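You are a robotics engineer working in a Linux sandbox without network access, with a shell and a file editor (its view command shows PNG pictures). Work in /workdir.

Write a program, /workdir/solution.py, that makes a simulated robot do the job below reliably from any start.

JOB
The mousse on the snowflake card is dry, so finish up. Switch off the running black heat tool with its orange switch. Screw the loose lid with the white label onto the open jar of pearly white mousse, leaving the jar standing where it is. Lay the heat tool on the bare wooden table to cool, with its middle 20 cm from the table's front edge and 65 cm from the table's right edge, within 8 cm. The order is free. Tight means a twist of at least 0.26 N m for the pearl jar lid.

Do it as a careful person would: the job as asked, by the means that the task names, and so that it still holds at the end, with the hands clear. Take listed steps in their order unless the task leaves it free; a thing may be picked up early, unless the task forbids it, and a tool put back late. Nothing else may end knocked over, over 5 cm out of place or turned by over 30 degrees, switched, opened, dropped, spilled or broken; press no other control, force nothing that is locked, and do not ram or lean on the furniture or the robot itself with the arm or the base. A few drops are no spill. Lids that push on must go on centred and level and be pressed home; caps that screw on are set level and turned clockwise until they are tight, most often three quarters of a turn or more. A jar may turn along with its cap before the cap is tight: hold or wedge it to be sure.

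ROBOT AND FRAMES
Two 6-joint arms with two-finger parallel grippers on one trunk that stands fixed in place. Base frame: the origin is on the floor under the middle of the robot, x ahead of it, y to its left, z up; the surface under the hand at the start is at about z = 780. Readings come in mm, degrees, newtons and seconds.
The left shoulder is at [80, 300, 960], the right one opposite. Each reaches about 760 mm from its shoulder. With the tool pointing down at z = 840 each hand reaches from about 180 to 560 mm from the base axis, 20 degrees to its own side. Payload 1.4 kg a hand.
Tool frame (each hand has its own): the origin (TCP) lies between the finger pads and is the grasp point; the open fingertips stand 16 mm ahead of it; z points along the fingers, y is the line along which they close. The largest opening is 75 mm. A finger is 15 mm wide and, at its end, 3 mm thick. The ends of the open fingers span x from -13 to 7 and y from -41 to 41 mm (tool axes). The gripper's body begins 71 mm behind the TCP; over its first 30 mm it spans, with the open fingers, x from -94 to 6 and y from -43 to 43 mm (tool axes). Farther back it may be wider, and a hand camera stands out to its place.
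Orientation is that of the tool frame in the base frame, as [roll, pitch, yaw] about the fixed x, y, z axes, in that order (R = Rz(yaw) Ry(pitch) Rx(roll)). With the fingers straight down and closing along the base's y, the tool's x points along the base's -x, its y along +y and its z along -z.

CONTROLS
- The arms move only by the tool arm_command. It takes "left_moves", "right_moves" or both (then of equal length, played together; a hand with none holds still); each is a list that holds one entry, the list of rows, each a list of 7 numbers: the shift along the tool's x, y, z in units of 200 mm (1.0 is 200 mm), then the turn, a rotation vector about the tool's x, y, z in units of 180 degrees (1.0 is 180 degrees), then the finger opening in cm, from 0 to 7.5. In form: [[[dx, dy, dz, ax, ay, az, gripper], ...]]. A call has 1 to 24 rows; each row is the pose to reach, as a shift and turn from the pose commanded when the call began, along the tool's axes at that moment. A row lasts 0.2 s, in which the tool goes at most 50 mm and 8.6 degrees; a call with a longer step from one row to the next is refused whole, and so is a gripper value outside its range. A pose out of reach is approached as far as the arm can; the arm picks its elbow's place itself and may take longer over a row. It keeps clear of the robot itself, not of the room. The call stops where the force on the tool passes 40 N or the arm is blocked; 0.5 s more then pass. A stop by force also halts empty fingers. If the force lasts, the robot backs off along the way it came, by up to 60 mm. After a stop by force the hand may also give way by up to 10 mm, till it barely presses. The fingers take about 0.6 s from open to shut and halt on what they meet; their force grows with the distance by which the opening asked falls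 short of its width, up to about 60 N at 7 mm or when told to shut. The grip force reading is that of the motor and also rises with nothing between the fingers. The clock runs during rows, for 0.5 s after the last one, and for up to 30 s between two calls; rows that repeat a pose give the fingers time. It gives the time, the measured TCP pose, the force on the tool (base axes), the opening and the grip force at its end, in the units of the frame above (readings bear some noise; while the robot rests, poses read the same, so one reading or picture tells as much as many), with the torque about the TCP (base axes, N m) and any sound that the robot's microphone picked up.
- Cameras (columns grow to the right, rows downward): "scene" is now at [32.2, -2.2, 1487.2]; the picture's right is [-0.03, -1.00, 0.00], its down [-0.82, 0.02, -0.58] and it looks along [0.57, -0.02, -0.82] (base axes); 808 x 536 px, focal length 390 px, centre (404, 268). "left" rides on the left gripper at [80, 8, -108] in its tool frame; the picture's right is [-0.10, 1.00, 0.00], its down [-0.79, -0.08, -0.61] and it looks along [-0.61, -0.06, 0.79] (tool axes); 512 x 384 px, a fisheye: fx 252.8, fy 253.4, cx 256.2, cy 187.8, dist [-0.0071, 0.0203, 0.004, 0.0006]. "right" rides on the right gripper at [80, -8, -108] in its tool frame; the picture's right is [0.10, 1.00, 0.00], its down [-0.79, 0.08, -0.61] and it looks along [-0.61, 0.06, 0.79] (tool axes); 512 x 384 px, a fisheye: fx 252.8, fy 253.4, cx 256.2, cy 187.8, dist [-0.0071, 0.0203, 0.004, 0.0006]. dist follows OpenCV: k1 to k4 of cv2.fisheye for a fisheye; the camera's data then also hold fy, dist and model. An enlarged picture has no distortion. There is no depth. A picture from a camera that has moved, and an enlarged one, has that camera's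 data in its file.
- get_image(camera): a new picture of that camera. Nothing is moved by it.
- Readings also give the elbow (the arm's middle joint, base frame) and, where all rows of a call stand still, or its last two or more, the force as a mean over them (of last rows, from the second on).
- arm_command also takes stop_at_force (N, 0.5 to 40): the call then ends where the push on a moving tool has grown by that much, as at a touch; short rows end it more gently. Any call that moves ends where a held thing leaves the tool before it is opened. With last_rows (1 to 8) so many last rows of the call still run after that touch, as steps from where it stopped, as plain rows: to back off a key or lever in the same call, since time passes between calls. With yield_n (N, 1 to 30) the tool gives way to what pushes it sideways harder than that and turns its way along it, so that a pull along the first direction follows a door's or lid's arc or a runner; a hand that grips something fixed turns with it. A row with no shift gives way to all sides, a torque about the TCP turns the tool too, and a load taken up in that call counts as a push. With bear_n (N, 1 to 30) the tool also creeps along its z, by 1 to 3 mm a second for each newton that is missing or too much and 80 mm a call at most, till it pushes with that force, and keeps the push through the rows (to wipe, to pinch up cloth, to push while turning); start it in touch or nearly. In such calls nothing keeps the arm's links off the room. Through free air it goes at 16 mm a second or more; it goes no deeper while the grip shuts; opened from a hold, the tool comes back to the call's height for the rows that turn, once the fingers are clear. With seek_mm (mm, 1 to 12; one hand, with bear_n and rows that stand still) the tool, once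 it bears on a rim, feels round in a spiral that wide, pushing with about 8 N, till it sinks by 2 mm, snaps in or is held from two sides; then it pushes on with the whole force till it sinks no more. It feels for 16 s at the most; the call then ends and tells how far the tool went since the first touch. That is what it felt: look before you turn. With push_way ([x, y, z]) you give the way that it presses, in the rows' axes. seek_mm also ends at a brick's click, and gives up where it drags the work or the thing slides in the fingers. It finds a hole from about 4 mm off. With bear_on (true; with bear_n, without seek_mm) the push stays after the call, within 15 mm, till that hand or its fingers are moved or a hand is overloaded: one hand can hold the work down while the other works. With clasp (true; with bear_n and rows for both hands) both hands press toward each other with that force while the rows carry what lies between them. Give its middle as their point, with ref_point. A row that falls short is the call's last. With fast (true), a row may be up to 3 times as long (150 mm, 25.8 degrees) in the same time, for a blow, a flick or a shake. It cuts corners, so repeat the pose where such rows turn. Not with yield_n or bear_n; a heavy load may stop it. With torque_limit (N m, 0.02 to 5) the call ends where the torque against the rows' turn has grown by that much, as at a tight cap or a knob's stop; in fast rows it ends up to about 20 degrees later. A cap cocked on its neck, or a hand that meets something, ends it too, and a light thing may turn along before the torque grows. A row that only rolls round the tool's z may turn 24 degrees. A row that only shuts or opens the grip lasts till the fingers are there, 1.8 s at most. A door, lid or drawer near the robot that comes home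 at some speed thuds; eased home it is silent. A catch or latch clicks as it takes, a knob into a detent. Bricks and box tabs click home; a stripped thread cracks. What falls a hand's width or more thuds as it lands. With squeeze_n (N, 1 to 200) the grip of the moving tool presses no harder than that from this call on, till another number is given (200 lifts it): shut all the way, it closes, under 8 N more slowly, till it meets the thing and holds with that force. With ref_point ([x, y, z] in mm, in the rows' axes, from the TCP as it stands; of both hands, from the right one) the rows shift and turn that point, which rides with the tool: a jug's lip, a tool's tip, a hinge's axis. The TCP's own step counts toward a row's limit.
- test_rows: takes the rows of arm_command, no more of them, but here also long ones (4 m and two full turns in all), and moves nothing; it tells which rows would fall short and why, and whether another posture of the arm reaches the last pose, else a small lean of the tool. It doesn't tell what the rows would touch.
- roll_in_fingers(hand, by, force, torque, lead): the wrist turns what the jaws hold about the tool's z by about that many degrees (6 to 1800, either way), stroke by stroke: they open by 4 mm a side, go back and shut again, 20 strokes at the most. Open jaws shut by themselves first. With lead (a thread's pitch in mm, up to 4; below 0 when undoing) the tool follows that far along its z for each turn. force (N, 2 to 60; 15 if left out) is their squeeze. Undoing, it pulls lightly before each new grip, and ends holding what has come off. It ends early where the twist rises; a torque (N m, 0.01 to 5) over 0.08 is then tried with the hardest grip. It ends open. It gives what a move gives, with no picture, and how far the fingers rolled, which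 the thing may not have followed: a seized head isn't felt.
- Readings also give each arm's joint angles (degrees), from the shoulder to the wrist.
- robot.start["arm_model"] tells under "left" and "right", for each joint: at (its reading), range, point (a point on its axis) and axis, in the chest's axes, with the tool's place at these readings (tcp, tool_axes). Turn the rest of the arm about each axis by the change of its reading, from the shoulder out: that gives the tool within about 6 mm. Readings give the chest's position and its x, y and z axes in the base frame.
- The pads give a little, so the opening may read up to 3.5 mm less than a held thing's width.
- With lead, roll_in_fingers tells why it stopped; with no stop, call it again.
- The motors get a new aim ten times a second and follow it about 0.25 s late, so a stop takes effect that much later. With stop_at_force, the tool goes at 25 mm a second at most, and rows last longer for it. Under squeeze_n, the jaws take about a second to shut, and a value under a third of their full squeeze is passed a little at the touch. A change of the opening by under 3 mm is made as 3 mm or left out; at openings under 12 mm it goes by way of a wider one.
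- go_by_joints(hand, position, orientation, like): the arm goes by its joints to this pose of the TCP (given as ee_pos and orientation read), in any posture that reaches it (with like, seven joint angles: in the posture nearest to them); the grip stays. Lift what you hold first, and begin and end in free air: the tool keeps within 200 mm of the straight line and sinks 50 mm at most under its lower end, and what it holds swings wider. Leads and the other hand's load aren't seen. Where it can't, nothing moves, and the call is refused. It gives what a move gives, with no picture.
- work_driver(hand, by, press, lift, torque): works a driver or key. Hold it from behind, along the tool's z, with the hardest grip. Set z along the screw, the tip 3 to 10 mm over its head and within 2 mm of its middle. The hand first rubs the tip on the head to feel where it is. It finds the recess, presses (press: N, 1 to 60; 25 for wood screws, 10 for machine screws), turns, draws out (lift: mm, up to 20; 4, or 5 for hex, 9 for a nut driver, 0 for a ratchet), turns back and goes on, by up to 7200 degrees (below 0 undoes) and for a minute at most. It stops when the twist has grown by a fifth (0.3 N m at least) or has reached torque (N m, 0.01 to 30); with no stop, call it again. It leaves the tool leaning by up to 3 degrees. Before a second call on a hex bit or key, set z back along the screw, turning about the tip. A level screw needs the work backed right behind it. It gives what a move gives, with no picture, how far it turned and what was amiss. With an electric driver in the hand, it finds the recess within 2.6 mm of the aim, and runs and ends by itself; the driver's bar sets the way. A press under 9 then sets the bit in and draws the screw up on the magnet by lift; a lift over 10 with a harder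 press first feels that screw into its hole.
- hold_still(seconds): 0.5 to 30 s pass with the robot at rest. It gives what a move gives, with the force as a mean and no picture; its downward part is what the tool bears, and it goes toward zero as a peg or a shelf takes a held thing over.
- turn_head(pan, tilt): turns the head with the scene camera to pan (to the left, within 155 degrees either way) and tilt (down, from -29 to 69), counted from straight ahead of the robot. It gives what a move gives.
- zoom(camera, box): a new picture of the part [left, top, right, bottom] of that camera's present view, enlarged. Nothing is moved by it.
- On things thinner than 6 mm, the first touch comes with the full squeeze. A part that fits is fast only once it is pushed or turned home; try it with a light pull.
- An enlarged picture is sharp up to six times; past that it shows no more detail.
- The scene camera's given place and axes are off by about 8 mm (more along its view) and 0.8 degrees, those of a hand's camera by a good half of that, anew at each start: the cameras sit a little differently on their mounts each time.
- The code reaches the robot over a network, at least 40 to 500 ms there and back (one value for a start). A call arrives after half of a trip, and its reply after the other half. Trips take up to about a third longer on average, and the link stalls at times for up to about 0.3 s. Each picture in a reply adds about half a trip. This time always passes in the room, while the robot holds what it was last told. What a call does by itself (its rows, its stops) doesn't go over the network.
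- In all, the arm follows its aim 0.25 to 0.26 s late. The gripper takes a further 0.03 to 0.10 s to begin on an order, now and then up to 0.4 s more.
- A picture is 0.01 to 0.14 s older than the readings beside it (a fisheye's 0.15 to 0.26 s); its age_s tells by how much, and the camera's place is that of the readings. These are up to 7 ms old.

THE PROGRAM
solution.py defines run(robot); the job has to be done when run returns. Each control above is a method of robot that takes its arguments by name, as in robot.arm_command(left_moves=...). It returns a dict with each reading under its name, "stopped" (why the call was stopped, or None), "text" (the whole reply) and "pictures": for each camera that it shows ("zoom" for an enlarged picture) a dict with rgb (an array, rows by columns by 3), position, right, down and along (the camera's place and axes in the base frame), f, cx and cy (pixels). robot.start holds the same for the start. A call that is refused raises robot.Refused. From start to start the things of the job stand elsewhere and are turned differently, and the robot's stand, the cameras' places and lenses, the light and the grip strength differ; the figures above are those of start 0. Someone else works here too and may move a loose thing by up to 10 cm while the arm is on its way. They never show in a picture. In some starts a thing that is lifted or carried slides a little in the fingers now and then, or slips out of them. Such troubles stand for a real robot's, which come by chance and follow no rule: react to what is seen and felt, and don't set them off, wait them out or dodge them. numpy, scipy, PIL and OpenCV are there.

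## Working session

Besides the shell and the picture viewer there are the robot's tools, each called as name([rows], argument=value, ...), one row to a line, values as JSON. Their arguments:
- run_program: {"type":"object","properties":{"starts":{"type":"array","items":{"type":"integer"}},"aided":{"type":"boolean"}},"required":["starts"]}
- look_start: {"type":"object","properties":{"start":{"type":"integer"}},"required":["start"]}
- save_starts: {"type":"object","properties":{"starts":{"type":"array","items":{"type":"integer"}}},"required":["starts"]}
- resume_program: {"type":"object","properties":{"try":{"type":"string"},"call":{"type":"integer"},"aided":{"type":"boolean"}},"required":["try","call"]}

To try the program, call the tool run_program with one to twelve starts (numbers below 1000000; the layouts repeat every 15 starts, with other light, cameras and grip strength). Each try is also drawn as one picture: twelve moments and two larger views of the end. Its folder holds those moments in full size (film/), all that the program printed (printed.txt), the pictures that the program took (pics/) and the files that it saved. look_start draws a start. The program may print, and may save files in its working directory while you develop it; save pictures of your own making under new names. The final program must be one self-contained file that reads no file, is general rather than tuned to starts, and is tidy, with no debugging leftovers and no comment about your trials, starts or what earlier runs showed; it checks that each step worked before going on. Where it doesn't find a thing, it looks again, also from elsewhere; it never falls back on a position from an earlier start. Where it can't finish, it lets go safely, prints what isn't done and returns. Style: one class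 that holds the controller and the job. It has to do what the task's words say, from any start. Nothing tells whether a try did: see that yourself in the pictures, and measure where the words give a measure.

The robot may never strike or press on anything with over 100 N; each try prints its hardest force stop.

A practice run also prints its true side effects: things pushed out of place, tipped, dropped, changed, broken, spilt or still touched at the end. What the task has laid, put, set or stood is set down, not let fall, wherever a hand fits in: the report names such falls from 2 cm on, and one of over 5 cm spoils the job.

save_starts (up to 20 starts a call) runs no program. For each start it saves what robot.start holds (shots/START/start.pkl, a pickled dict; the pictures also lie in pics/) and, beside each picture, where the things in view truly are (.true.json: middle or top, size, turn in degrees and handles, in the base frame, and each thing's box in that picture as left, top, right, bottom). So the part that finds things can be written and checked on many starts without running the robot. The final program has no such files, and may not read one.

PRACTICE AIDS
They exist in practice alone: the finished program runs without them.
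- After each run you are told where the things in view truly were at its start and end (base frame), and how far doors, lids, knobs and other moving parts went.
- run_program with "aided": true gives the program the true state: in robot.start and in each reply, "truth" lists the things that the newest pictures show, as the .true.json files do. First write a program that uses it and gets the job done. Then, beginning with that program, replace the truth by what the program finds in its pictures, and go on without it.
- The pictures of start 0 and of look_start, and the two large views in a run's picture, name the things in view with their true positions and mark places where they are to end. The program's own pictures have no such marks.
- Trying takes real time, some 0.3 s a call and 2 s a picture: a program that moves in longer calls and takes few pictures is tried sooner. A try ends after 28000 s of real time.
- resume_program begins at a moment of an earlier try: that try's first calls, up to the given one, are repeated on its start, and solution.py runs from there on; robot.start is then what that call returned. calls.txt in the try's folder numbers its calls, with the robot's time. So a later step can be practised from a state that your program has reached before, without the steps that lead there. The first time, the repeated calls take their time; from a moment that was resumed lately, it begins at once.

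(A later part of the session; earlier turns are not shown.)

```bash
cd /workdir && wc -l src/*.py dev/*.py && cat src/00_head.py src/01_const.py src/02_vision.py
```

```text
  108 src/00_head.py
    8 src/01_const.py
  138 src/02_vision.py
   92 src/03_tool.py
   65 src/04_scene.py
  163 src/10_arm.py
   68 src/20_cal.py
  136 src/30_tool.py
  203 src/40_lid.py
   34 src/50_job.py
   39 dev/base.py
   56 dev/dbg.py
   22 dev/e1.py
    9 dev/e10.py
   11 dev/e11.py
   27 dev/e12.py
   28 dev/e2.py
   31 dev/e3.py
   36 dev/e4.py
   29 dev/e5.py
   47 dev/e6.py
   72 dev/e7.py
    9 dev/e8.py
   24 dev/e9.py
   26 dev/kin.py
    7 dev/lib.py
   14 dev/mont.py
   10 dev/show.py
   54 dev/vis.py
 1566 total
"""Switch off the heat tool, screw the lid onto the mousse jar and lay the heat tool down to cool.

Lengths are in mm and angles in degrees. A pose is a position and a rotation matrix in the base frame.
"""
import itertools
from typing import NamedTuple

import cv2
import numpy as np
from scipy.ndimage import distance_transform_edt, gaussian_filter, gaussian_filter1d, map_coordinates
from scipy.optimize import least_squares
from scipy.spatial.transform import Rotation

X, Y, Z = np.eye(3)
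TABLE_Z = 780.0
GOAL_FROM_CORNER = np.array([200.0, 650.0, 0.0])

# The arms. Points of the fingers are in the tool's frame; stiffness is in N m a radian.
JOINTS = [0, 1, 3, 4, 5, 6]
DEAD_BAND = np.array([0.15, 0.6, 0.3, 0.15, 0.18, 0.25])
STIFFNESS = np.array([80.0, 80.0, 80.0, 10.0, 10.0, 10.0])
PARKED = np.array([270.0, 400.0, 900.0])
TIP, FINGER_END, PAD = np.array([6.5, 0.0, 16.0]), np.array([1.0, 0.0, 16.0]), np.array([0.0, 0.0, 11.0])
OPEN, SQUEEZE = 7.5, 55.0

# The heat tool. Points are in the frame of its orange ring: x to the nozzle, z to the rocker.
TOOL_RADIUS, RING_RADIUS, RING_WIDTH = 26.0, 25.3, 5.0
TOOL_MIDDLE, WAIST, LAMP = np.array([57.0, 0.0, 0.0]), np.array([23.0, 0.0, 0.0]), np.array([-8.1, 0.0, 25.5])
PIVOT, ROCKER_TOP = np.array([21.8, 0.0, 27.0]), np.array([21.8, 0.0, 32.5])
HEEL, TOOL_WEIGHT = np.array([-25.0, 0.0, -26.0]), 3.5
ROCKER, ROCKER_ON = np.array([12.8, 6.7, 3.7]), 14.0
TOOL_PARTS = np.vstack([np.outer(np.linspace(-65, 179, 10), X), [61.0, -54.0, 0.0]])
TOOL_GIRTHS = np.array([8.0, 22.0, 26.0, 26.0, 26.0, 26.0, 26.0, 26.0, 25.0, 13.0, 3.0])

# The jar and its lid. A zone is a ring's inner radius, outer radius and weight.
JAR_RADIUS, JAR_HEIGHT, THREAD_PITCH = 35.0, 30.0, 4.0
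LID_RADIUS, LID_HEIGHT, LABEL_RADIUS = 36.5, 13.5, 29.2
LABEL_ZONES = [(25.7, 28.9, 1.0), (30.1, 34.2, -1.0)]
MOUSSE_ZONES = [(0.0, 30.0, 1.0), (33.0, 40.0, -1.0)]
RIM_ZONES = [(29.0, 30.2, -0.55), (30.2, 31.8, 1.0), (31.8, 32.8, -0.45)]
LID_LEAN, LID_PUSH = 12.0, 35.0
TIGHT, TWIST = 0.26, 0.33


def unit(v):
    return v / np.linalg.norm(v, axis=-1, keepdims=True)


def turn(axis, degrees):
    return Rotation.from_rotvec(np.asarray(axis, float) * degrees, degrees=True).as_matrix()


def rotvec(R):
    return Rotation.from_matrix(R).as_rotvec(degrees=True)


def heading(v):
    return np.degrees(np.arctan2(v[1], v[0]))


def pointing(yaw, lean=0.0):
    """Fingers down, closing across the heading yaw, their tips leaning out along it."""
    return turn(Z, yaw) @ turn(Y, -lean) @ np.diag([-1.0, 1.0, -1.0])


def tilting(start, end):
    """The least turn that takes one direction to another."""
    return Rotation.align_vectors([end], [start])[0].as_matrix()


def angle_between(a, b):
    return np.degrees(np.arccos(np.clip(unit(a) @ unit(b), -1, 1)))


def camera_axes(pic):
    return Rotation.from_matrix(np.array([pic["right"], pic["down"], pic["along"]]).T).as_matrix()


def project(pic, points):
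    """Pixels of points in the base frame."""
    c = (np.asarray(points, float) - pic["position"]) @ camera_axes(pic)
    xy = c[..., :2] / np.maximum(c[..., 2:], 1e-3)
    if pic.get("model") == "fisheye":
        r = np.linalg.norm(xy, axis=-1, keepdims=True) + 1e-9
        angle = np.arctan(r)
        xy = xy / r * angle * np.polyval([*pic["dist"][::-1], 1.0], angle ** 2)
    return xy * [pic["f"], pic.get("fy", pic["f"])] + [pic["cx"], pic["cy"]]


def rays(pic, pixels):
    """Directions of pixels of a picture without distortion."""
    xy = (np.asarray(pixels, float) - [pic["cx"], pic["cy"]]) / pic["f"]
    return np.concatenate([xy, np.ones_like(xy[..., :1])], -1) @ camera_axes(pic).T


def on_plane(pic, pixels, point, normal=Z):
    d = rays(pic, pixels)
    eye = np.asarray(pic["position"], float)
    return eye + d * (((point - eye) @ normal) / (d @ normal))[..., None]


def sample(image, pixels):
    return map_coordinates(image, [pixels[..., 1] - 0.5, pixels[..., 0] - 0.5], order=1, mode="nearest")


def on_side(hand, point):
    """A point of the robot's left side, or its mirror image for the right hand."""
    return np.array(point, float) * [1, 1 if hand == "left" else -1, 1]


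class Unfinished(Exception):
    """A step of the job could not be done."""


class Mishap(Exception):
    """Something went amiss that calls for a fresh look and another go."""


class Lid(NamedTuple):
    """The lid as seen: the middle of its label and the label's normal."""
    top: np.ndarray
    up: np.ndarray


def flat_view(pic, origin, u, v, us, vs):
    """The picture resampled on a plane: rows run along u, columns along v."""
    pixels = project(pic, origin + us[:, None, None] * u + vs[None, :, None] * v).astype(np.float32) - 0.5
    return cv2.remap(pic["rgb"], pixels[..., 0], pixels[..., 1], cv2.INTER_LINEAR).astype(np.float32)


def edge_place(profile, places):
    """Where a profile falls most steeply, to a fraction of a step."""
    slope = -gaussian_filter1d(profile, 1.5, order=1, mode="nearest")
    weight = np.clip(slope - 0.5 * slope.max(), 0, None)
    return weight @ places / (weight.sum() + 1e-9)


def find_fingertip(pic, p, R, side, opening):
    """The inner front corner of a fingertip as it appears in the tool's frame, or None."""
    step = 0.125
    xs, ys = np.arange(-20, 30, step), np.arange(-18, 22, step)
    flat = flat_view(pic, p + R @ [TIP[0], side * opening / 2, TIP[2]], R[:, 0], side * R[:, 1], xs, ys)[..., 0]
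    x, y = np.meshgrid(np.arange(-8, 4, step), np.arange(-4, 11, step), indexing="ij")
    finger = (x < 0) & (y > 0) & (y < 3.5 - 0.7 * x)
    fit = cv2.matchTemplate(flat, (~finger).astype(np.float32), cv2.TM_CCOEFF_NORMED)
    i, k = np.array(np.unravel_index(fit.argmax(), fit.shape)) + [64, 32]
    if fit.max() < 0.85:
        return None
    across = edge_place(flat[i - 56:i - 16, k - 16:k + 16].mean(0), ys[k - 16:k + 16])
    ahead = edge_place(-flat[i - 16:i + 16, k + 14:k + 22].mean(1), xs[i - 16:i + 16])
    return TIP + [ahead, side * (across + opening / 2), 0.0]


def circle_axes(normal):
    a = unit(np.cross(Y, normal))
    return a, np.cross(normal, a)


def level_view(pic, near, normal, reach, step):
    """The logarithm of a square flat view round a point, so that contrasts don't depend on the light."""
    grid = np.arange(-int(reach / step), int(reach / step) + 1) * step
    return np.log(flat_view(pic, near, *circle_axes(normal), grid, grid) + 10)


def best_ring(pic, image, near, normal, step, zones, depths=(0.0,), shown=None):
    """Search a level view for a ring pattern; zones holds inner radius, outer radius and weight.

    The pattern is tried as it would look at these depths behind the view's plane, and only where shown
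    is true of its points. Gives the best contrast and the centre that goes with it.
    """
    eye, (a, b) = np.asarray(pic["position"], float), circle_axes(normal)
    half = int(1.2 * zones[-1][1] / step)
    i, k = np.mgrid[-half:half + 1, -half:half + 1] * step
    used = True if shown is None else shown(near + i[..., None] * a + k[..., None] * b)
    found = []
    for depth in depths:
        scale = 1 + depth / ((eye - near) @ normal)
        r = np.hypot(i, k) * scale
        rings = [(used & (r > inner) & (r < outer), weight) for inner, outer, weight in zones]
        pattern = sum(ring * weight / max(ring.sum(), 1) for ring, weight in rings)
        fit = cv2.matchTemplate(image, pattern.astype(np.float32), cv2.TM_CCORR)
        along, across = (np.array(np.unravel_index(fit.argmax(), fit.shape)) - len(fit) // 2) * step
        found.append((fit.max(), eye + (near + along * a + across * b - eye) * scale))
    return max(found, key=lambda entry: entry[0])


def fit_label(pic, centre, normal):
    """Refine centre and normal of the lid's round label from its outline; None where it doesn't fit."""
    grey = gaussian_filter(pic["rgb"].astype(np.float32).mean(2), 0.8)
    angles = np.linspace(0, 2 * np.pi, 240, endpoint=False)[:, None]
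    for span in (3.0, 2.0, 1.0):
        a, b = circle_axes(normal)
        spokes, radii = np.cos(angles) * a + np.sin(angles) * b, LABEL_RADIUS + np.linspace(-span, span, 61)
        values = sample(grey, project(pic, centre + spokes[:, None] * radii[:, None]))
        slope = -gaussian_filter1d(values, 2, axis=1, order=1, mode="nearest")
        peak, at = slope.max(1), slope.argmax(1)
        weight = np.clip(slope - 0.5 * peak[:, None], 0, None) * (np.abs(np.arange(61) - at[:, None]) < 15)
        clear = (peak > 0.35 * np.percentile(peak, 80)) & (at > 2) & (at < 58)
        if clear.mean() < 0.4:
            return None
        pixels = project(pic, centre + spokes * (weight @ radii / (weight.sum(1) + 1e-9))[:, None])[clear]

        def tilted(x):
            return unit(normal + (x[3] * a + x[4] * b) / 30)

        def misfit(x):
            return np.linalg.norm(on_plane(pic, pixels, x[:3], tilted(x)) - x[:3], axis=1) - LABEL_RADIUS

        fit = least_squares(misfit, np.r_[centre, 0, 0], loss="cauchy", f_scale=0.1)
        centre, normal = fit.x[:3], tilted(fit.x)
    return Lid(centre, normal) if np.sum(np.abs(fit.fun) < 0.25) > 0.55 * len(angles) else None


def find_label(pic, near, normal=Z):
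    """The lid, whose label is expected near a point; or None."""
    for reach in (52, 70, 100, 170):
        flat = whiteness(level_view(pic, near, normal, reach, 0.5))
        contrast, centre = best_ring(pic, flat, near, normal, 0.5, LABEL_ZONES, np.arange(-32, 21, 4))
        found = fit_label(pic, centre, normal) if contrast > 0.6 else None
        if found is not None:
            return found
    return None


def whiteness(flat):
    return flat.min(2)


def greyness(flat):
    """How far the colours of a level view depart from wood toward grey."""
    blue = flat[..., 2] - flat[..., :2].mean(2)
    return (blue - np.percentile(blue, 15)).clip(0, 0.28)


def find_rim(pic, near, normal=Z, lid=None):
    """Centre of the jar's mouth, which is expected near a point; or None.

    With a lid that hides most of it, only the rest of the rim is used and its height is taken as known.
    """
    def shown(points):
        bottom = lid.top - LID_HEIGHT * lid.up
        return np.linalg.norm(on_plane(pic, project(pic, points), bottom, lid.up) - bottom, axis=-1) > LID_RADIUS + 3

    if lid is None:
        flat = greyness(level_view(pic, near, normal, 100, 1.0))
        contrast, near = best_ring(pic, flat, near, normal, 1.0, MOUSSE_ZONES)
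        if contrast < 0.08:
            return None
    flat = level_view(pic, near, normal, 48, 0.25)[..., 2]
    flat = np.minimum(flat, np.percentile(flat, 99))
    how = (np.arange(-14, 14.5, 0.7),) if lid is None else ([0.0], shown)
    contrast, centre = best_ring(pic, flat, near, normal, 0.25, RIM_ZONES, *how)
    return centre if contrast > 0.09 else None
```

```bash
cd /workdir && cat src/10_arm.py src/20_cal.py
```

```text
class CraftJob:
    def __init__(self, robot):
        self.robot = robot
        self.state = dict(robot.start)
        self.views = dict(robot.start["pictures"])
        self.chain = {hand: self.read_chain(hand) for hand in ("left", "right")}
        self.slack = {hand: np.zeros(6) for hand in self.chain}
        self.grip = {hand: OPEN for hand in self.chain}
        self.aim = {hand: self.joints(hand) for hand in self.chain}
        self.mounts = {hand: self.read_mount(hand) for hand in self.chain}
        self.calibrated = set()
        self.goal = self.room = self.jar = None
        self.threaded, self.torques, self.twist = False, [], 0.0

    # ---------------------------------------------------------------- kinematics

    def read_chain(self, hand):
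        model, chest = self.state["arm_model"][hand], np.array(self.state["chest position"])
        chain = {key: np.array(model[key], float)[JOINTS] for key in ("at", "range", "point", "axis")}
        chain.update(point=chain["point"] + chest, axis=unit(chain["axis"]), tcp=np.array(model["tcp"]) + chest,
                     tool=Rotation.from_matrix(np.array(model["tool_axes"]).T).as_matrix())
        return chain

    def read_mount(self, hand):
        (p, R), pic = self.pose(hand), self.views[hand]
        return (pic["position"] - p) @ R, R.T @ camera_axes(pic)

    def forward(self, hand, q):
        """Tool pose and Jacobian at these joint angles."""
        chain, R, t, axes, points = self.chain[hand], np.eye(3), np.zeros(3), [], []
        for axis, point, angle in zip(chain["axis"], chain["point"], np.radians(q - chain["at"])):
            axes.append(R @ axis)
            points.append(R @ point + t)
            step = cv2.Rodrigues(axis * angle)[0]
            t, R = t + R @ (point - step @ point), R @ step
        p = R @ chain["tcp"] + t
        return p, R @ chain["tool"], np.vstack([np.cross(axes, p - np.array(points)).T, 200 * np.array(axes).T])

    def inverse(self, hand, p, R, q):
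        """Joint angles near q for this pose, and by how much they miss it."""
        for _ in range(40):
            p_now, R_now, J = self.forward(hand, q)
            error = np.r_[p - p_now, 200 * np.radians(rotvec(R @ R_now.T))]
            if np.linalg.norm(error) < 0.01:
                break
            step = np.degrees(np.linalg.solve(J.T @ J + 4 * np.eye(6), J.T @ error))
            q = q + step / max(1.0, np.abs(step).max() / 15)
        return q, np.linalg.norm(error)

    def reaches(self, hand, p, R, elbow=28.0):
        chain = self.chain[hand]
        q, miss = self.inverse(hand, p, R, chain["at"])
        inside = np.all((q > chain["range"][:, 0] + 4) & (q < chain["range"][:, 1] - 4))
        return miss < 0.5 and inside and q[2] > elbow

    def pose(self, hand):
        return (np.array(self.state[hand + "_ee_pos"], float),
                Rotation.from_euler("xyz", self.state[hand + "_orientation"], degrees=True).as_matrix())

    def joints(self, hand):
        return self.inverse(hand, *self.pose(hand), np.array(self.state[hand + "_joint angles"])[JOINTS])[0]

    def width(self, hand):
        return self.state[hand + "_grip_width"]

    def force(self, hand):
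        return np.array(self.state.get(hand + "_mean force", self.state[hand + "_wrist_force"]), float)

    def azimuth(self, hand, point):
        """The heading of a point from the axis round which the arm swings."""
        return heading(point - self.chain[hand]["point"][0])

    # ---------------------------------------------------------------- motion

    def take(self, reply):
        self.state = {**{key: value for key, value in self.state.items() if "mean force" not in key}, **reply}
        return reply

    def send(self, hand, steps, **options):
        """One call. Each step is a shift in mm and a turn in degrees, in the tool's axes."""
        rows = [[*(np.asarray(shift) / 200).tolist(), *(np.asarray(angle) / 180).tolist(), float(self.grip[hand])]
                for shift, angle in steps]
        return self.take(self.robot.arm_command(**{hand + "_moves": [rows]}, **options))

    def steer(self, hand, start, aims, rest, **options):
        """Send the joints' aims on from start through aims; a stop is a mishap."""
        p0, R0, _ = self.forward(hand, start)
        steps = [((p - p0) @ R0, rotvec(R0.T @ R)) for p, R, _ in (self.forward(hand, aim) for aim in aims)]
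        stopped = self.send(hand, steps + steps[-1:] * rest, **options)["stopped"]
        self.aim[hand] = self.joints(hand) if stopped else aims[-1]
        self.slack[hand] = np.clip(self.aim[hand] - self.joints(hand), -DEAD_BAND, DEAD_BAND)
        if stopped:
            raise Mishap(f"the {hand} hand was stopped: {stopped}")

    def follow(self, hand, poses, **options):
        """Lead the tool through poses, aiming each joint ahead by its dead band."""
        for first in range(0, len(poses), 22):
            q, slack, aims = self.joints(hand), self.slack[hand], []
            start = q + slack
            for p, R in poses[first:first + 22]:
                ahead = self.inverse(hand, p, R, q)[0]
                q, slack = ahead, np.clip(slack + 12 * (ahead - q), -DEAD_BAND, DEAD_BAND)
                aims.append(q + slack)
            self.steer(hand, start, aims, 1, **options)

    def bear(self, hand, poses, forces, point):
        """Lead the tool through poses while a point of it exerts these forces, by aiming the soft joints beyond."""
        q, aims = self.joints(hand), []
        for (p, R), force in zip(poses, forces):
            q = self.inverse(hand, p, R, q)[0]
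            torques = self.forward(hand, q)[2].T @ np.r_[force, np.cross(R @ point, force) / 200] / 1000
            aims.append(q + np.degrees(torques / STIFFNESS))
        self.steer(hand, self.aim[hand], aims, 3)

    def move(self, hand, p, R=None, pace=25.0, **options):
        """Go straight to a pose, at most pace mm a row."""
        p0, R0 = self.pose(hand)
        angle = np.zeros(3) if R is None else rotvec(R @ R0.T)
        count = int(max(np.linalg.norm(p - p0) / pace, np.linalg.norm(angle) / 6.0)) + 1
        shares = np.arange(1, count + 1) / count
        self.follow(hand, [(p0 + s * (p - p0), turn(angle, s) @ R0) for s in shares], **options)

    def settle(self, hand, p, R, within=1.0, pace=25.0):
        """Go to a pose and correct till the readings agree with it."""
        for _ in range(4):
            self.move(hand, p, R, pace)
            p_now, R_now = self.pose(hand)
            if np.linalg.norm(p - p_now) < within and np.linalg.norm(rotvec(R @ R_now.T)) < max(within, 0.7):
                break

    def set_grip(self, hand, opening, **options):
        self.grip[hand] = opening
        self.send(hand, [(np.zeros(3), np.zeros(3))] * 2, **options)
        return self.width(hand)

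    # ---------------------------------------------------------------- pictures

    def view(self, camera):
        """The data of a camera as it now stands."""
        if camera == "scene":
            return self.views[camera]
        (p, R), (place, axes) = self.pose(camera), self.mounts[camera]
        right, down, along = (R @ axes).T
        return {**self.views[camera], "position": p + R @ place, "right": right, "down": down, "along": along}

    def turn_head(self, pan, tilt):
        self.take(self.robot.turn_head(pan=float(pan), tilt=float(tilt)))
        return self.survey()

    def survey(self):
        self.views["scene"] = self.robot.get_image(camera="scene")["pictures"]["scene"]
        return self.views["scene"]

    def zoom(self, camera, point, radius):
        """An enlarged picture of what lies within radius of a point."""
        view = self.view(camera)
        rows, columns = view["rgb"].shape[:2]
        half = min(view["f"] * np.arctan(radius / np.linalg.norm(point - view["position"])), rows / 2 - 1)
        u, v = np.clip(project(view, point), half, [columns - half, rows - half])
        box = [int(round(edge)) for edge in (u - half, v - half, u + half, v + half)]
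        return self.robot.zoom(camera=camera, box=box)["pictures"]["zoom"]

    def close_up(self, camera, point, radius):
        """An enlarged picture, with the camera's place corrected."""
        return {**self.zoom(camera, point, radius), "position": self.view(camera)["position"]}

    def calibrate(self, hand):
        """Correct the place of a hand's camera by where it sees the fingertips."""
        for spot in ([270, 330, 880], [250, 240, 870], [300, 380, 870], [330, 270, 890]):
            if hand in self.calibrated:
                return
            self.move(hand, on_side(hand, spot), pointing(0))
            p, R = self.pose(hand)
            pic = self.close_up(hand, p + R @ TIP, 62)
            tips = [find_fingertip(pic, p, R, finger, self.width(hand)) for finger in (1, -1)]
            if tips[0] is not None and tips[1] is not None:
                place, axes = self.mounts[hand]
                corrected = TIP - self.width(hand) / (tips[0][1] - tips[1][1]) * (np.mean(tips, 0) - place)
                if np.linalg.norm(corrected - place) < 20 and abs(tips[0][0] - tips[1][0]) < 2.5:
                    self.mounts[hand] = corrected, axes
                    self.calibrated.add(hand)

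    def wide_views(self):
        """Wide pictures of the table, one after the other: from the head, then from the hands."""
        for pan in (0, -25, 25):
            yield "scene", self.turn_head(pan, 55)
        for hand in ("right", "left"):
            self.move(hand, on_side(hand, [380, 170, 1000]), pointing(-25 if hand == "left" else 25, 15))
            yield hand, self.robot.get_image(camera=hand)["pictures"][hand]
            self.park(hand)

    def spot(self, name, candidates, radius, recognise):
        """Enlarge the candidates of one wide view after the other till the thing is recognised."""
        for camera, pic in self.wide_views():
            for place in candidates(pic):
                found = recognise(self.close_up(camera, place, radius), place)
                if found is not None:
                    return found
        raise Unfinished(f"{name} is not to be seen")

    def park(self, hand):
        """Raise a hand and draw it back to its own side, out of the head camera's way."""
        p, R = self.pose(hand)
        parked = on_side(hand, PARKED)
        if np.linalg.norm(p - parked) > 15:
            if p[2] < 880:
                self.move(hand, p - R[:, 2] * min((885 - p[2]) / -R[2, 2], 110), R, pace=15)
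            self.move(hand, parked, pointing(0))

    def set_down(self, hand):
        """Lower the hand till what it holds rests on something, and ease off."""
        lags = []
        while len(lags) < 2 and self.pose(hand)[0][2] > TABLE_Z:
            p, R = self.pose(hand)
            self.move(hand, p - 6 * Z, R, pace=2.5)
            lag = 6 - (p[2] - self.pose(hand)[0][2])
            lags = lags + [lag] if lag > 3.5 else []
        self.send(hand, [(0.8 * sum(lags) * self.pose(hand)[1][2], np.zeros(3))] * 2)

    def holds(self, hand):
        return self.grip[hand] == 0 and self.width(hand) > 30

    def let_go(self, hand):
        """Set down whatever a hand holds, open it and park it."""
        if self.holds(hand):
            self.set_down(hand)
        if self.grip[hand] != OPEN:
            self.set_grip(hand, OPEN)
        self.park(hand)
```

```bash
cd /workdir && cat src/40_lid.py src/50_job.py; cat dev/dbg.py dev/e10.py dev/mk.sh
```

```text
    # ---------------------------------------------------------------- the lid

    def spot_lid(self):
        def recognise(pic, place):
            lid = find_label(pic, place)
            return None if lid is None else Lid(on_plane(pic, project(pic, lid.top), place), Z)

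        return self.spot("the lid", lambda pic: disc_candidates(pic, TABLE_Z + LID_HEIGHT, whiteness, 26, 33), 75,
                         recognise)

    def spot_jar(self, lid):
        def candidates(pic):
            places = disc_candidates(pic, TABLE_Z + JAR_HEIGHT, greyness, 28, 46)
            return [place for place in places if np.linalg.norm(place - lid.top) > 50]

        def recognise(pic, place):
            rim = find_rim(pic, place)
            return None if rim is None else on_plane(pic, project(pic, rim), place)

        return self.spot("the open jar", candidates, 75, recognise)

    def lies_on_jar(self, lid):
        return self.jar is not None and np.linalg.norm((lid.top - self.jar)[:2]) < 55

    @staticmethod
    def lid_pose(lid, yaw, beyond, above):
        """The hand's pose whose pads stand so far beyond and above the middle of the lid's label."""
        level = tilting(Z, lid.up)
        R = level @ pointing(yaw, LID_LEAN)
        return lid.top + level @ turn(Z, yaw) @ [beyond, 0, above] - R @ PAD, R

    def swing(self, hand, top):
        """The hand's yaws, counted from the arm's heading, at which it can take a lid at this place."""
        return [angle for angle in range(-105, 106, 15)
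                if all(self.reaches(hand, *self.lid_pose(Lid(top, Z), self.azimuth(hand, top) + angle, *where))
                       for where in ((0, -5), (22, -5), (22, 50)))]

    def choose_grasp(self, lid):
        """The hand and its yaw at the lid: for a long stroke at the jar, with the fingers clear of the jar."""
        fingers = np.array([[beyond, side, 0] for beyond in (-8, 20, 46) for side in (-42, 42)])
        grasps = []
        for hand, chain in self.chain.items():
            at_jar = self.swing(hand, self.jar)
            for angle in set(at_jar) & set(self.swing(hand, lid.top)):
                yaw = self.azimuth(hand, lid.top) + angle
                gap = np.linalg.norm((lid.top + fingers @ turn(Z, yaw).T - self.jar)[:, :2], axis=1).min()
                crowding = 0 if self.lies_on_jar(lid) else max(JAR_RADIUS + 25 - gap, 0) ** 2
                stretch = np.linalg.norm((self.jar + lid.top) / 2 - chain["point"][0])
                grasps.append((crowding + stretch - (angle - min(at_jar)), hand, yaw))
        if not grasps:
            raise Unfinished("no hand reaches both the lid and the jar")
        return min(grasps)[1:]

    def in_hand(self, hand, lid):
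        """A lid in the tool's frame."""
        p, R = self.pose(hand)
        return Lid((lid.top - p) @ R, lid.up @ R)

    def in_base(self, hand, held):
        p, R = self.pose(hand)
        return Lid(p + R @ held.top, R @ held.up)

    def look_at_lid(self, hand, lid):
        for radius in (58, 190):
            found = find_label(self.close_up(hand, lid.top, radius), *lid)
            if found is not None:
                return found
        raise Mishap("the hand's camera doesn't show the lid")

    def grasp_lid(self, hand, lid, yaw):
        """The lid is barely narrower than the open fingers: go down past its middle, slide back to it and shut.

        Gives the lid as it lay, and as it is held.
        """
        for above, slack in ((25, 8.0), (-4.5, 4.0)):
            self.settle(hand, *self.lid_pose(lid, yaw, 22, above), within=slack / 2.5, pace=12)
            before, lid = lid, self.look_at_lid(hand, lid)
            if np.linalg.norm(lid.top - before.top) > 2 * slack:
                raise Mishap("the lid has moved")
        self.settle(hand, *self.lid_pose(lid, yaw, 0, -4.5), within=1.5, pace=4)
        if abs(self.set_grip(hand, 0, squeeze_n=SQUEEZE) - 2 * LID_RADIUS + 1.5) > 3:
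            raise Mishap("the fingers missed the lid")
        return lid, self.in_hand(hand, self.look_at_lid(hand, lid))

    def look_at_mouth(self, hand, held, level, offset):
        """Find the held lid and the jar's mouth in one picture.

        Gives how the lid is held, and its underside's offset from the mouth, which is expected as given.
        """
        lid, frame = self.in_base(hand, held), tilting(Z, level)
        rim = lid.top - frame @ (offset + LID_HEIGHT * Z)
        pic = self.close_up(hand, (lid.top + rim) / 2, 48 + np.linalg.norm(lid.top - rim) / 2)
        lid = find_label(pic, *lid)
        if lid is not None:
            rim = find_rim(pic, rim, level, lid if np.linalg.norm(offset[:2]) < 25 else None)
        if lid is None or rim is None:
            raise Mishap("the hand's camera doesn't show the lid over the jar")
        return self.in_hand(hand, lid), (lid.top - rim) @ frame - LID_HEIGHT * Z

    def centre_lid(self, hand, held, level, yaw, seat):
        """Look and correct till the lid hangs level over the jar's mouth; the joints' play shows only in pictures.

        seat is the hand's place that has the lid on the rim. Gives how the lid is held and the seat, both anew.
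        """
        for wanted, within in ((turn(Z, yaw) @ [55.0, 0.0, 18.0], 10.0), (27.0 * Z, 0.9)):
            for _ in range(6):
                R = pointing(yaw, LID_LEAN)
                self.move(hand, seat + wanted, tilting(R @ held.up, level) @ R, pace=12)
                p = self.pose(hand)[0]
                held, offset = self.look_at_mouth(hand, held, level, p - seat)
                seat = p - offset
                tilt = angle_between(self.in_base(hand, held).up, level)
                if np.linalg.norm((offset - wanted) * [1, 1, 0.1]) < within and tilt < 1.5 * within:
                    break
        return held, seat

    def press_lid(self, hand, held, angle, pushes):
        """Turn the lid clockwise from where it is while bearing down on it; gives the torque against the turn."""
        R, (top, up) = self.pose(hand)[1], self.in_base(hand, held)
        turns = [(a / 360 * THREAD_PITCH, turn(up, -a) @ R) for a in np.linspace(0, angle, len(pushes) + 1)[1:]]
        self.bear(hand, [(top - sunk * up - turned @ held.top, turned) for sunk, turned in turns],
                  -np.outer(pushes, up), held.top)
        return np.array(self.state[hand + "_torque"]) @ up

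    def set_lid_on(self, hand, lid, held, yaw):
        """Carry the lid low to the jar and lower it over the neck; gives how it is held in the end."""
        start, R = self.pose(hand)
        swung = self.azimuth(hand, self.jar) - self.azimuth(hand, lid.top)
        level = turn(Z, swung) @ lid.up if angle_between(lid.up, Z) < 7 and not self.lies_on_jar(lid) else Z
        seat = self.jar + LID_HEIGHT * Z - turn(Z, swung) @ R @ held.top
        over_start = np.r_[start[:2], seat[2] + 18], R
        self.settle(hand, *over_start, within=5, pace=8)
        try:
            for _ in range(4):
                held, seat = self.centre_lid(hand, held, level, yaw + swung, seat)
                p, R = self.pose(hand)
                self.settle(hand, np.r_[p[:2], seat[2] + 5], R, within=1.2, pace=5)
                self.move(hand, np.r_[p[:2], seat[2] - 7], R, pace=3)
                self.press_lid(hand, held, 0, [4, 8])
                print("   sunk to", self.pose(hand)[0] - seat)
                if self.pose(hand)[0][2] < seat[2] - 4.5:
                    self.threaded, self.torques, self.twist = True, [], 0.0
                    return held
                self.press_lid(hand, held, 0, [4, 0])
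                self.move(hand, seat + 18 * Z, pace=8)
            raise Mishap("the lid doesn't go over the jar's neck")
        except Mishap:
            if self.holds(hand):
                self.move(hand, np.r_[self.pose(hand)[0][:2], over_start[0][2]], pace=8)
                self.move(hand, *over_start, pace=12)
            raise

    def turn_lid(self, hand, held):
        """One stroke. The push keeps the jar from turning along. True once the lid has gone as far as it will."""
        push, tightened = LID_PUSH - 6, 0
        self.press_lid(hand, held, 0, np.linspace(8, push, 5))
        while self.twist < TWIST and tightened < 40:
            (p, R), up = self.pose(hand), self.in_base(hand, held).up
            if not self.reaches(hand, p, turn(up, -15) @ R):
                break
            push = min(push + 0.7 * (LID_PUSH - self.force(hand) @ up), LID_PUSH + 10)
            angle = 15 if self.twist < 0.08 else 5
            self.torques.append(self.press_lid(hand, held, angle, [push] * 3))
            self.twist = self.torques[-1] - np.median(self.torques[:8])
            tightened = tightened + angle if self.twist > 0.08 else 0
        self.press_lid(hand, held, -10 * self.twist, np.linspace(push, 0, 6)[1:])
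        return self.twist >= TWIST or tightened >= 40

    def screw_lid(self, hand, held):
        """Turn the lid stroke by stroke till it is tight."""
        for _ in range(6):
            done = self.turn_lid(hand, held)
            lid, R = self.in_base(hand, held), self.pose(hand)[1]
            self.set_grip(hand, OPEN)
            azimuth = self.azimuth(hand, lid.top)
            start = azimuth + (heading(-R[:, 0]) - azimuth + 180) % 360 - 180
            yaw = azimuth + (0 if done else max(self.swing(hand, lid.top), default=0))
            self.move(hand, *self.lid_pose(lid, start, 16, 0), pace=5)
            self.move(hand, *self.lid_pose(lid, start, 22, 28), pace=10)
            self.follow(hand, [self.lid_pose(lid, a, 22, 28) for a in np.linspace(start, yaw, 36)[1:]])
            if done:
                return
            held = self.grasp_lid(hand, lid, yaw)[1]
        self.threaded = False
        raise Mishap("the lid doesn't take the thread")

    def close_jar(self):
        """One go at closing the jar; True if the lid was felt to be tight and is seen on the jar."""
        lid = self.spot_lid()
        if self.threaded and self.twist > TIGHT:
            return True
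        if self.threaded:
            self.jar = np.r_[lid.top[:2], TABLE_Z + JAR_HEIGHT]
        elif not self.lies_on_jar(lid):
            self.jar = self.spot_jar(lid)
        hand, yaw = self.choose_grasp(lid)
        self.calibrate(hand)
        self.move(hand, *self.lid_pose(lid, yaw, 22, 75))
        lid, held = self.grasp_lid(hand, self.look_at_lid(hand, lid), yaw)
        self.screw_lid(hand, held if self.threaded else self.set_lid_on(hand, lid, held, yaw))
        self.park(hand)
        return False

    # ---------------------------------------------------------------- the job

    def clear_hands(self):
        for hand in self.chain:
            for _ in range(3):
                try:
                    self.let_go(hand)
                    break
                except (Mishap, self.robot.Refused) as trouble:
                    print(f"While clearing the {hand} hand: {trouble}")

    def attempt(self, step):
        """Repeat a step till it is seen to be done; False if that can't be reached."""
        for _ in range(6):
            try:
                if step():
                    return True
            except (Mishap, Unfinished, self.robot.Refused) as trouble:
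                print(f"Trouble: {trouble}")
                self.clear_hands()
                if isinstance(trouble, Unfinished):
                    break
        return False

    def run(self):
        """The switch is within easy reach only once the tool is laid. A second round checks that all still holds."""
        steps = {"laying the heat tool in its place": self.lay_heat_tool,
                 "switching the heat tool off": self.switch_off,
                 "screwing the lid on tight": self.close_jar}
        self.clear_hands()
        for _ in range(2):
            undone = [name for name, step in steps.items() if not self.attempt(step)]
        print("Not done: " + "; ".join(undone) if undone else "The job is done.")

import pickle
np.set_printoptions(precision=1, suppress=True, linewidth=200)
class Dev(CraftJob):
    def __init__(s, robot):
        pics = robot.start.setdefault('pictures', {})
        for c in ('scene', 'left', 'right'):
            if c not in pics: pics[c] = robot.get_image(camera=c)['pictures'][c]
        s.truth = {}; s.data = []; super().__init__(robot); s.note(robot.start); s.verbose = False; s.loud = True
    def note(s, rep):
        t = rep.get('truth')
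        if t:
            for x in (t['things'] if isinstance(t, dict) else t): s.truth[x['name']] = x
    def take(s, rep):
        s.note(rep); return super().take(rep)
    def T(s, n): return np.array(s.truth[n]['centre'], float)
    def tr(s, *names):
        out = []
        for n in names:
            t = s.truth.get(n)
            if t: out.append(f"{n.split()[-1]} {[int(v) for v in t['centre']]} {t.get('yaw', t.get('now'))} {t.get('tilt', '')}")
        return ' '.join(out)
    def show(s, h, tag='', *names):
        l = s.state
        print(tag, h[0], 't', l['clock'], s.pose(h)[0], 'F', s.force(h), 'T', np.round(np.array(l[h+'_torque'])*100), 'w', l[h+'_grip_width'], s.tr(*names), l['stopped'] or '')
    def keep(s, tag, pic, **kw):
        s.data.append(dict(tag=tag, pic=pic, poses={h: s.pose(h) for h in s.chain}, width={h: s.width(h) for h in s.chain}, truth=dict(s.truth), **kw)); return pic
    def close_up(s, camera, point, radius):
        import sys
        return s.keep(sys._getframe(1).f_code.co_name, super().close_up(camera, point, radius), point=point, camera=camera)
    def turn_head(s, pan, tilt):
        return s.keep(f'head{pan}', super().turn_head(pan, tilt))
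    def set_grip(s, hand, *a, **k):
        w = super().set_grip(hand, *a, **k)
        if s.loud: s.show(hand, 'grip', *(('heat tool', 'wire stand') if hand == 'right' else ('pearl jar lid', 'pearl mousse jar')))
        return w
    def steer(s, hand, *a, **k):
        import sys
        try: super().steer(hand, *a, **k)
        finally:
            f = sys._getframe(1); names = []
            while f and f.f_code.co_name != 'run': names.append(f.f_code.co_name); f = f.f_back
            if s.verbose and s.verbose(names):
                s.show(hand, '/'.join(n for n in names[::-1] if n not in ('follow', 'move'))[-34:], *(('heat tool', 'heat tool switch', 'wire stand') if hand == 'right' else ('pearl jar lid', 'pearl mousse jar')))
    def dump(s): pickle.dump(s.data, open('data.pkl', 'wb'))
    def look_at_lid(s, hand, lid):
        t = super().look_at_lid(hand, lid)
        if s.loud: print('    lid', t.top, np.degrees(t.up[:2]), 'rel', s.in_hand(hand, t).top)
        return t
    def look_at_mouth(s, hand, *a):
        h, m = super().look_at_mouth(hand, *a)
        if s.loud: print('    offset', m, 'true', s.T('pearl jar lid') - s.T('pearl mousse jar') - [0, 0, 21.75] if s.truth else '', 'held', h.top, np.degrees(h.up[:2]))
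        return h, m
    def look_at_heat_tool(s, tool):
        t = super().look_at_heat_tool(tool); p, R = s.pose('right')
        if s.loud: print('    tool', t.centre, Rotation.from_matrix(t.frame).as_euler('ZYX', degrees=True), round(t.rocker_angle, 1), t.running, 'end', (p + R @ FINGER_END - t.centre) @ t.frame); return t
def run(robot):
    j = Dev(robot); j.verbose = lambda n: 'press_lid' in n or 'level_rocker' in n or ('carry_heat_tool' in n and 'home_in' not in n and 'park' not in n and 'set_down' not in n)
    import contextlib, io
    out = io.StringIO()
    try:
        with contextlib.redirect_stdout(out): j.run()
    finally:
        j.dump(); open('log.txt', 'w').write(out.getvalue())
        print('\n'.join(l for l in out.getvalue().splitlines() if l.startswith(('Trouble', 'While', 'Not', 'The', '   sunk'))), round(j.twist, 2))
#!/bin/bash
cd /workdir; cat src/[0-8]*.py dev/dbg.py "$@" > solution.py; python3 -m py_compile solution.py
```

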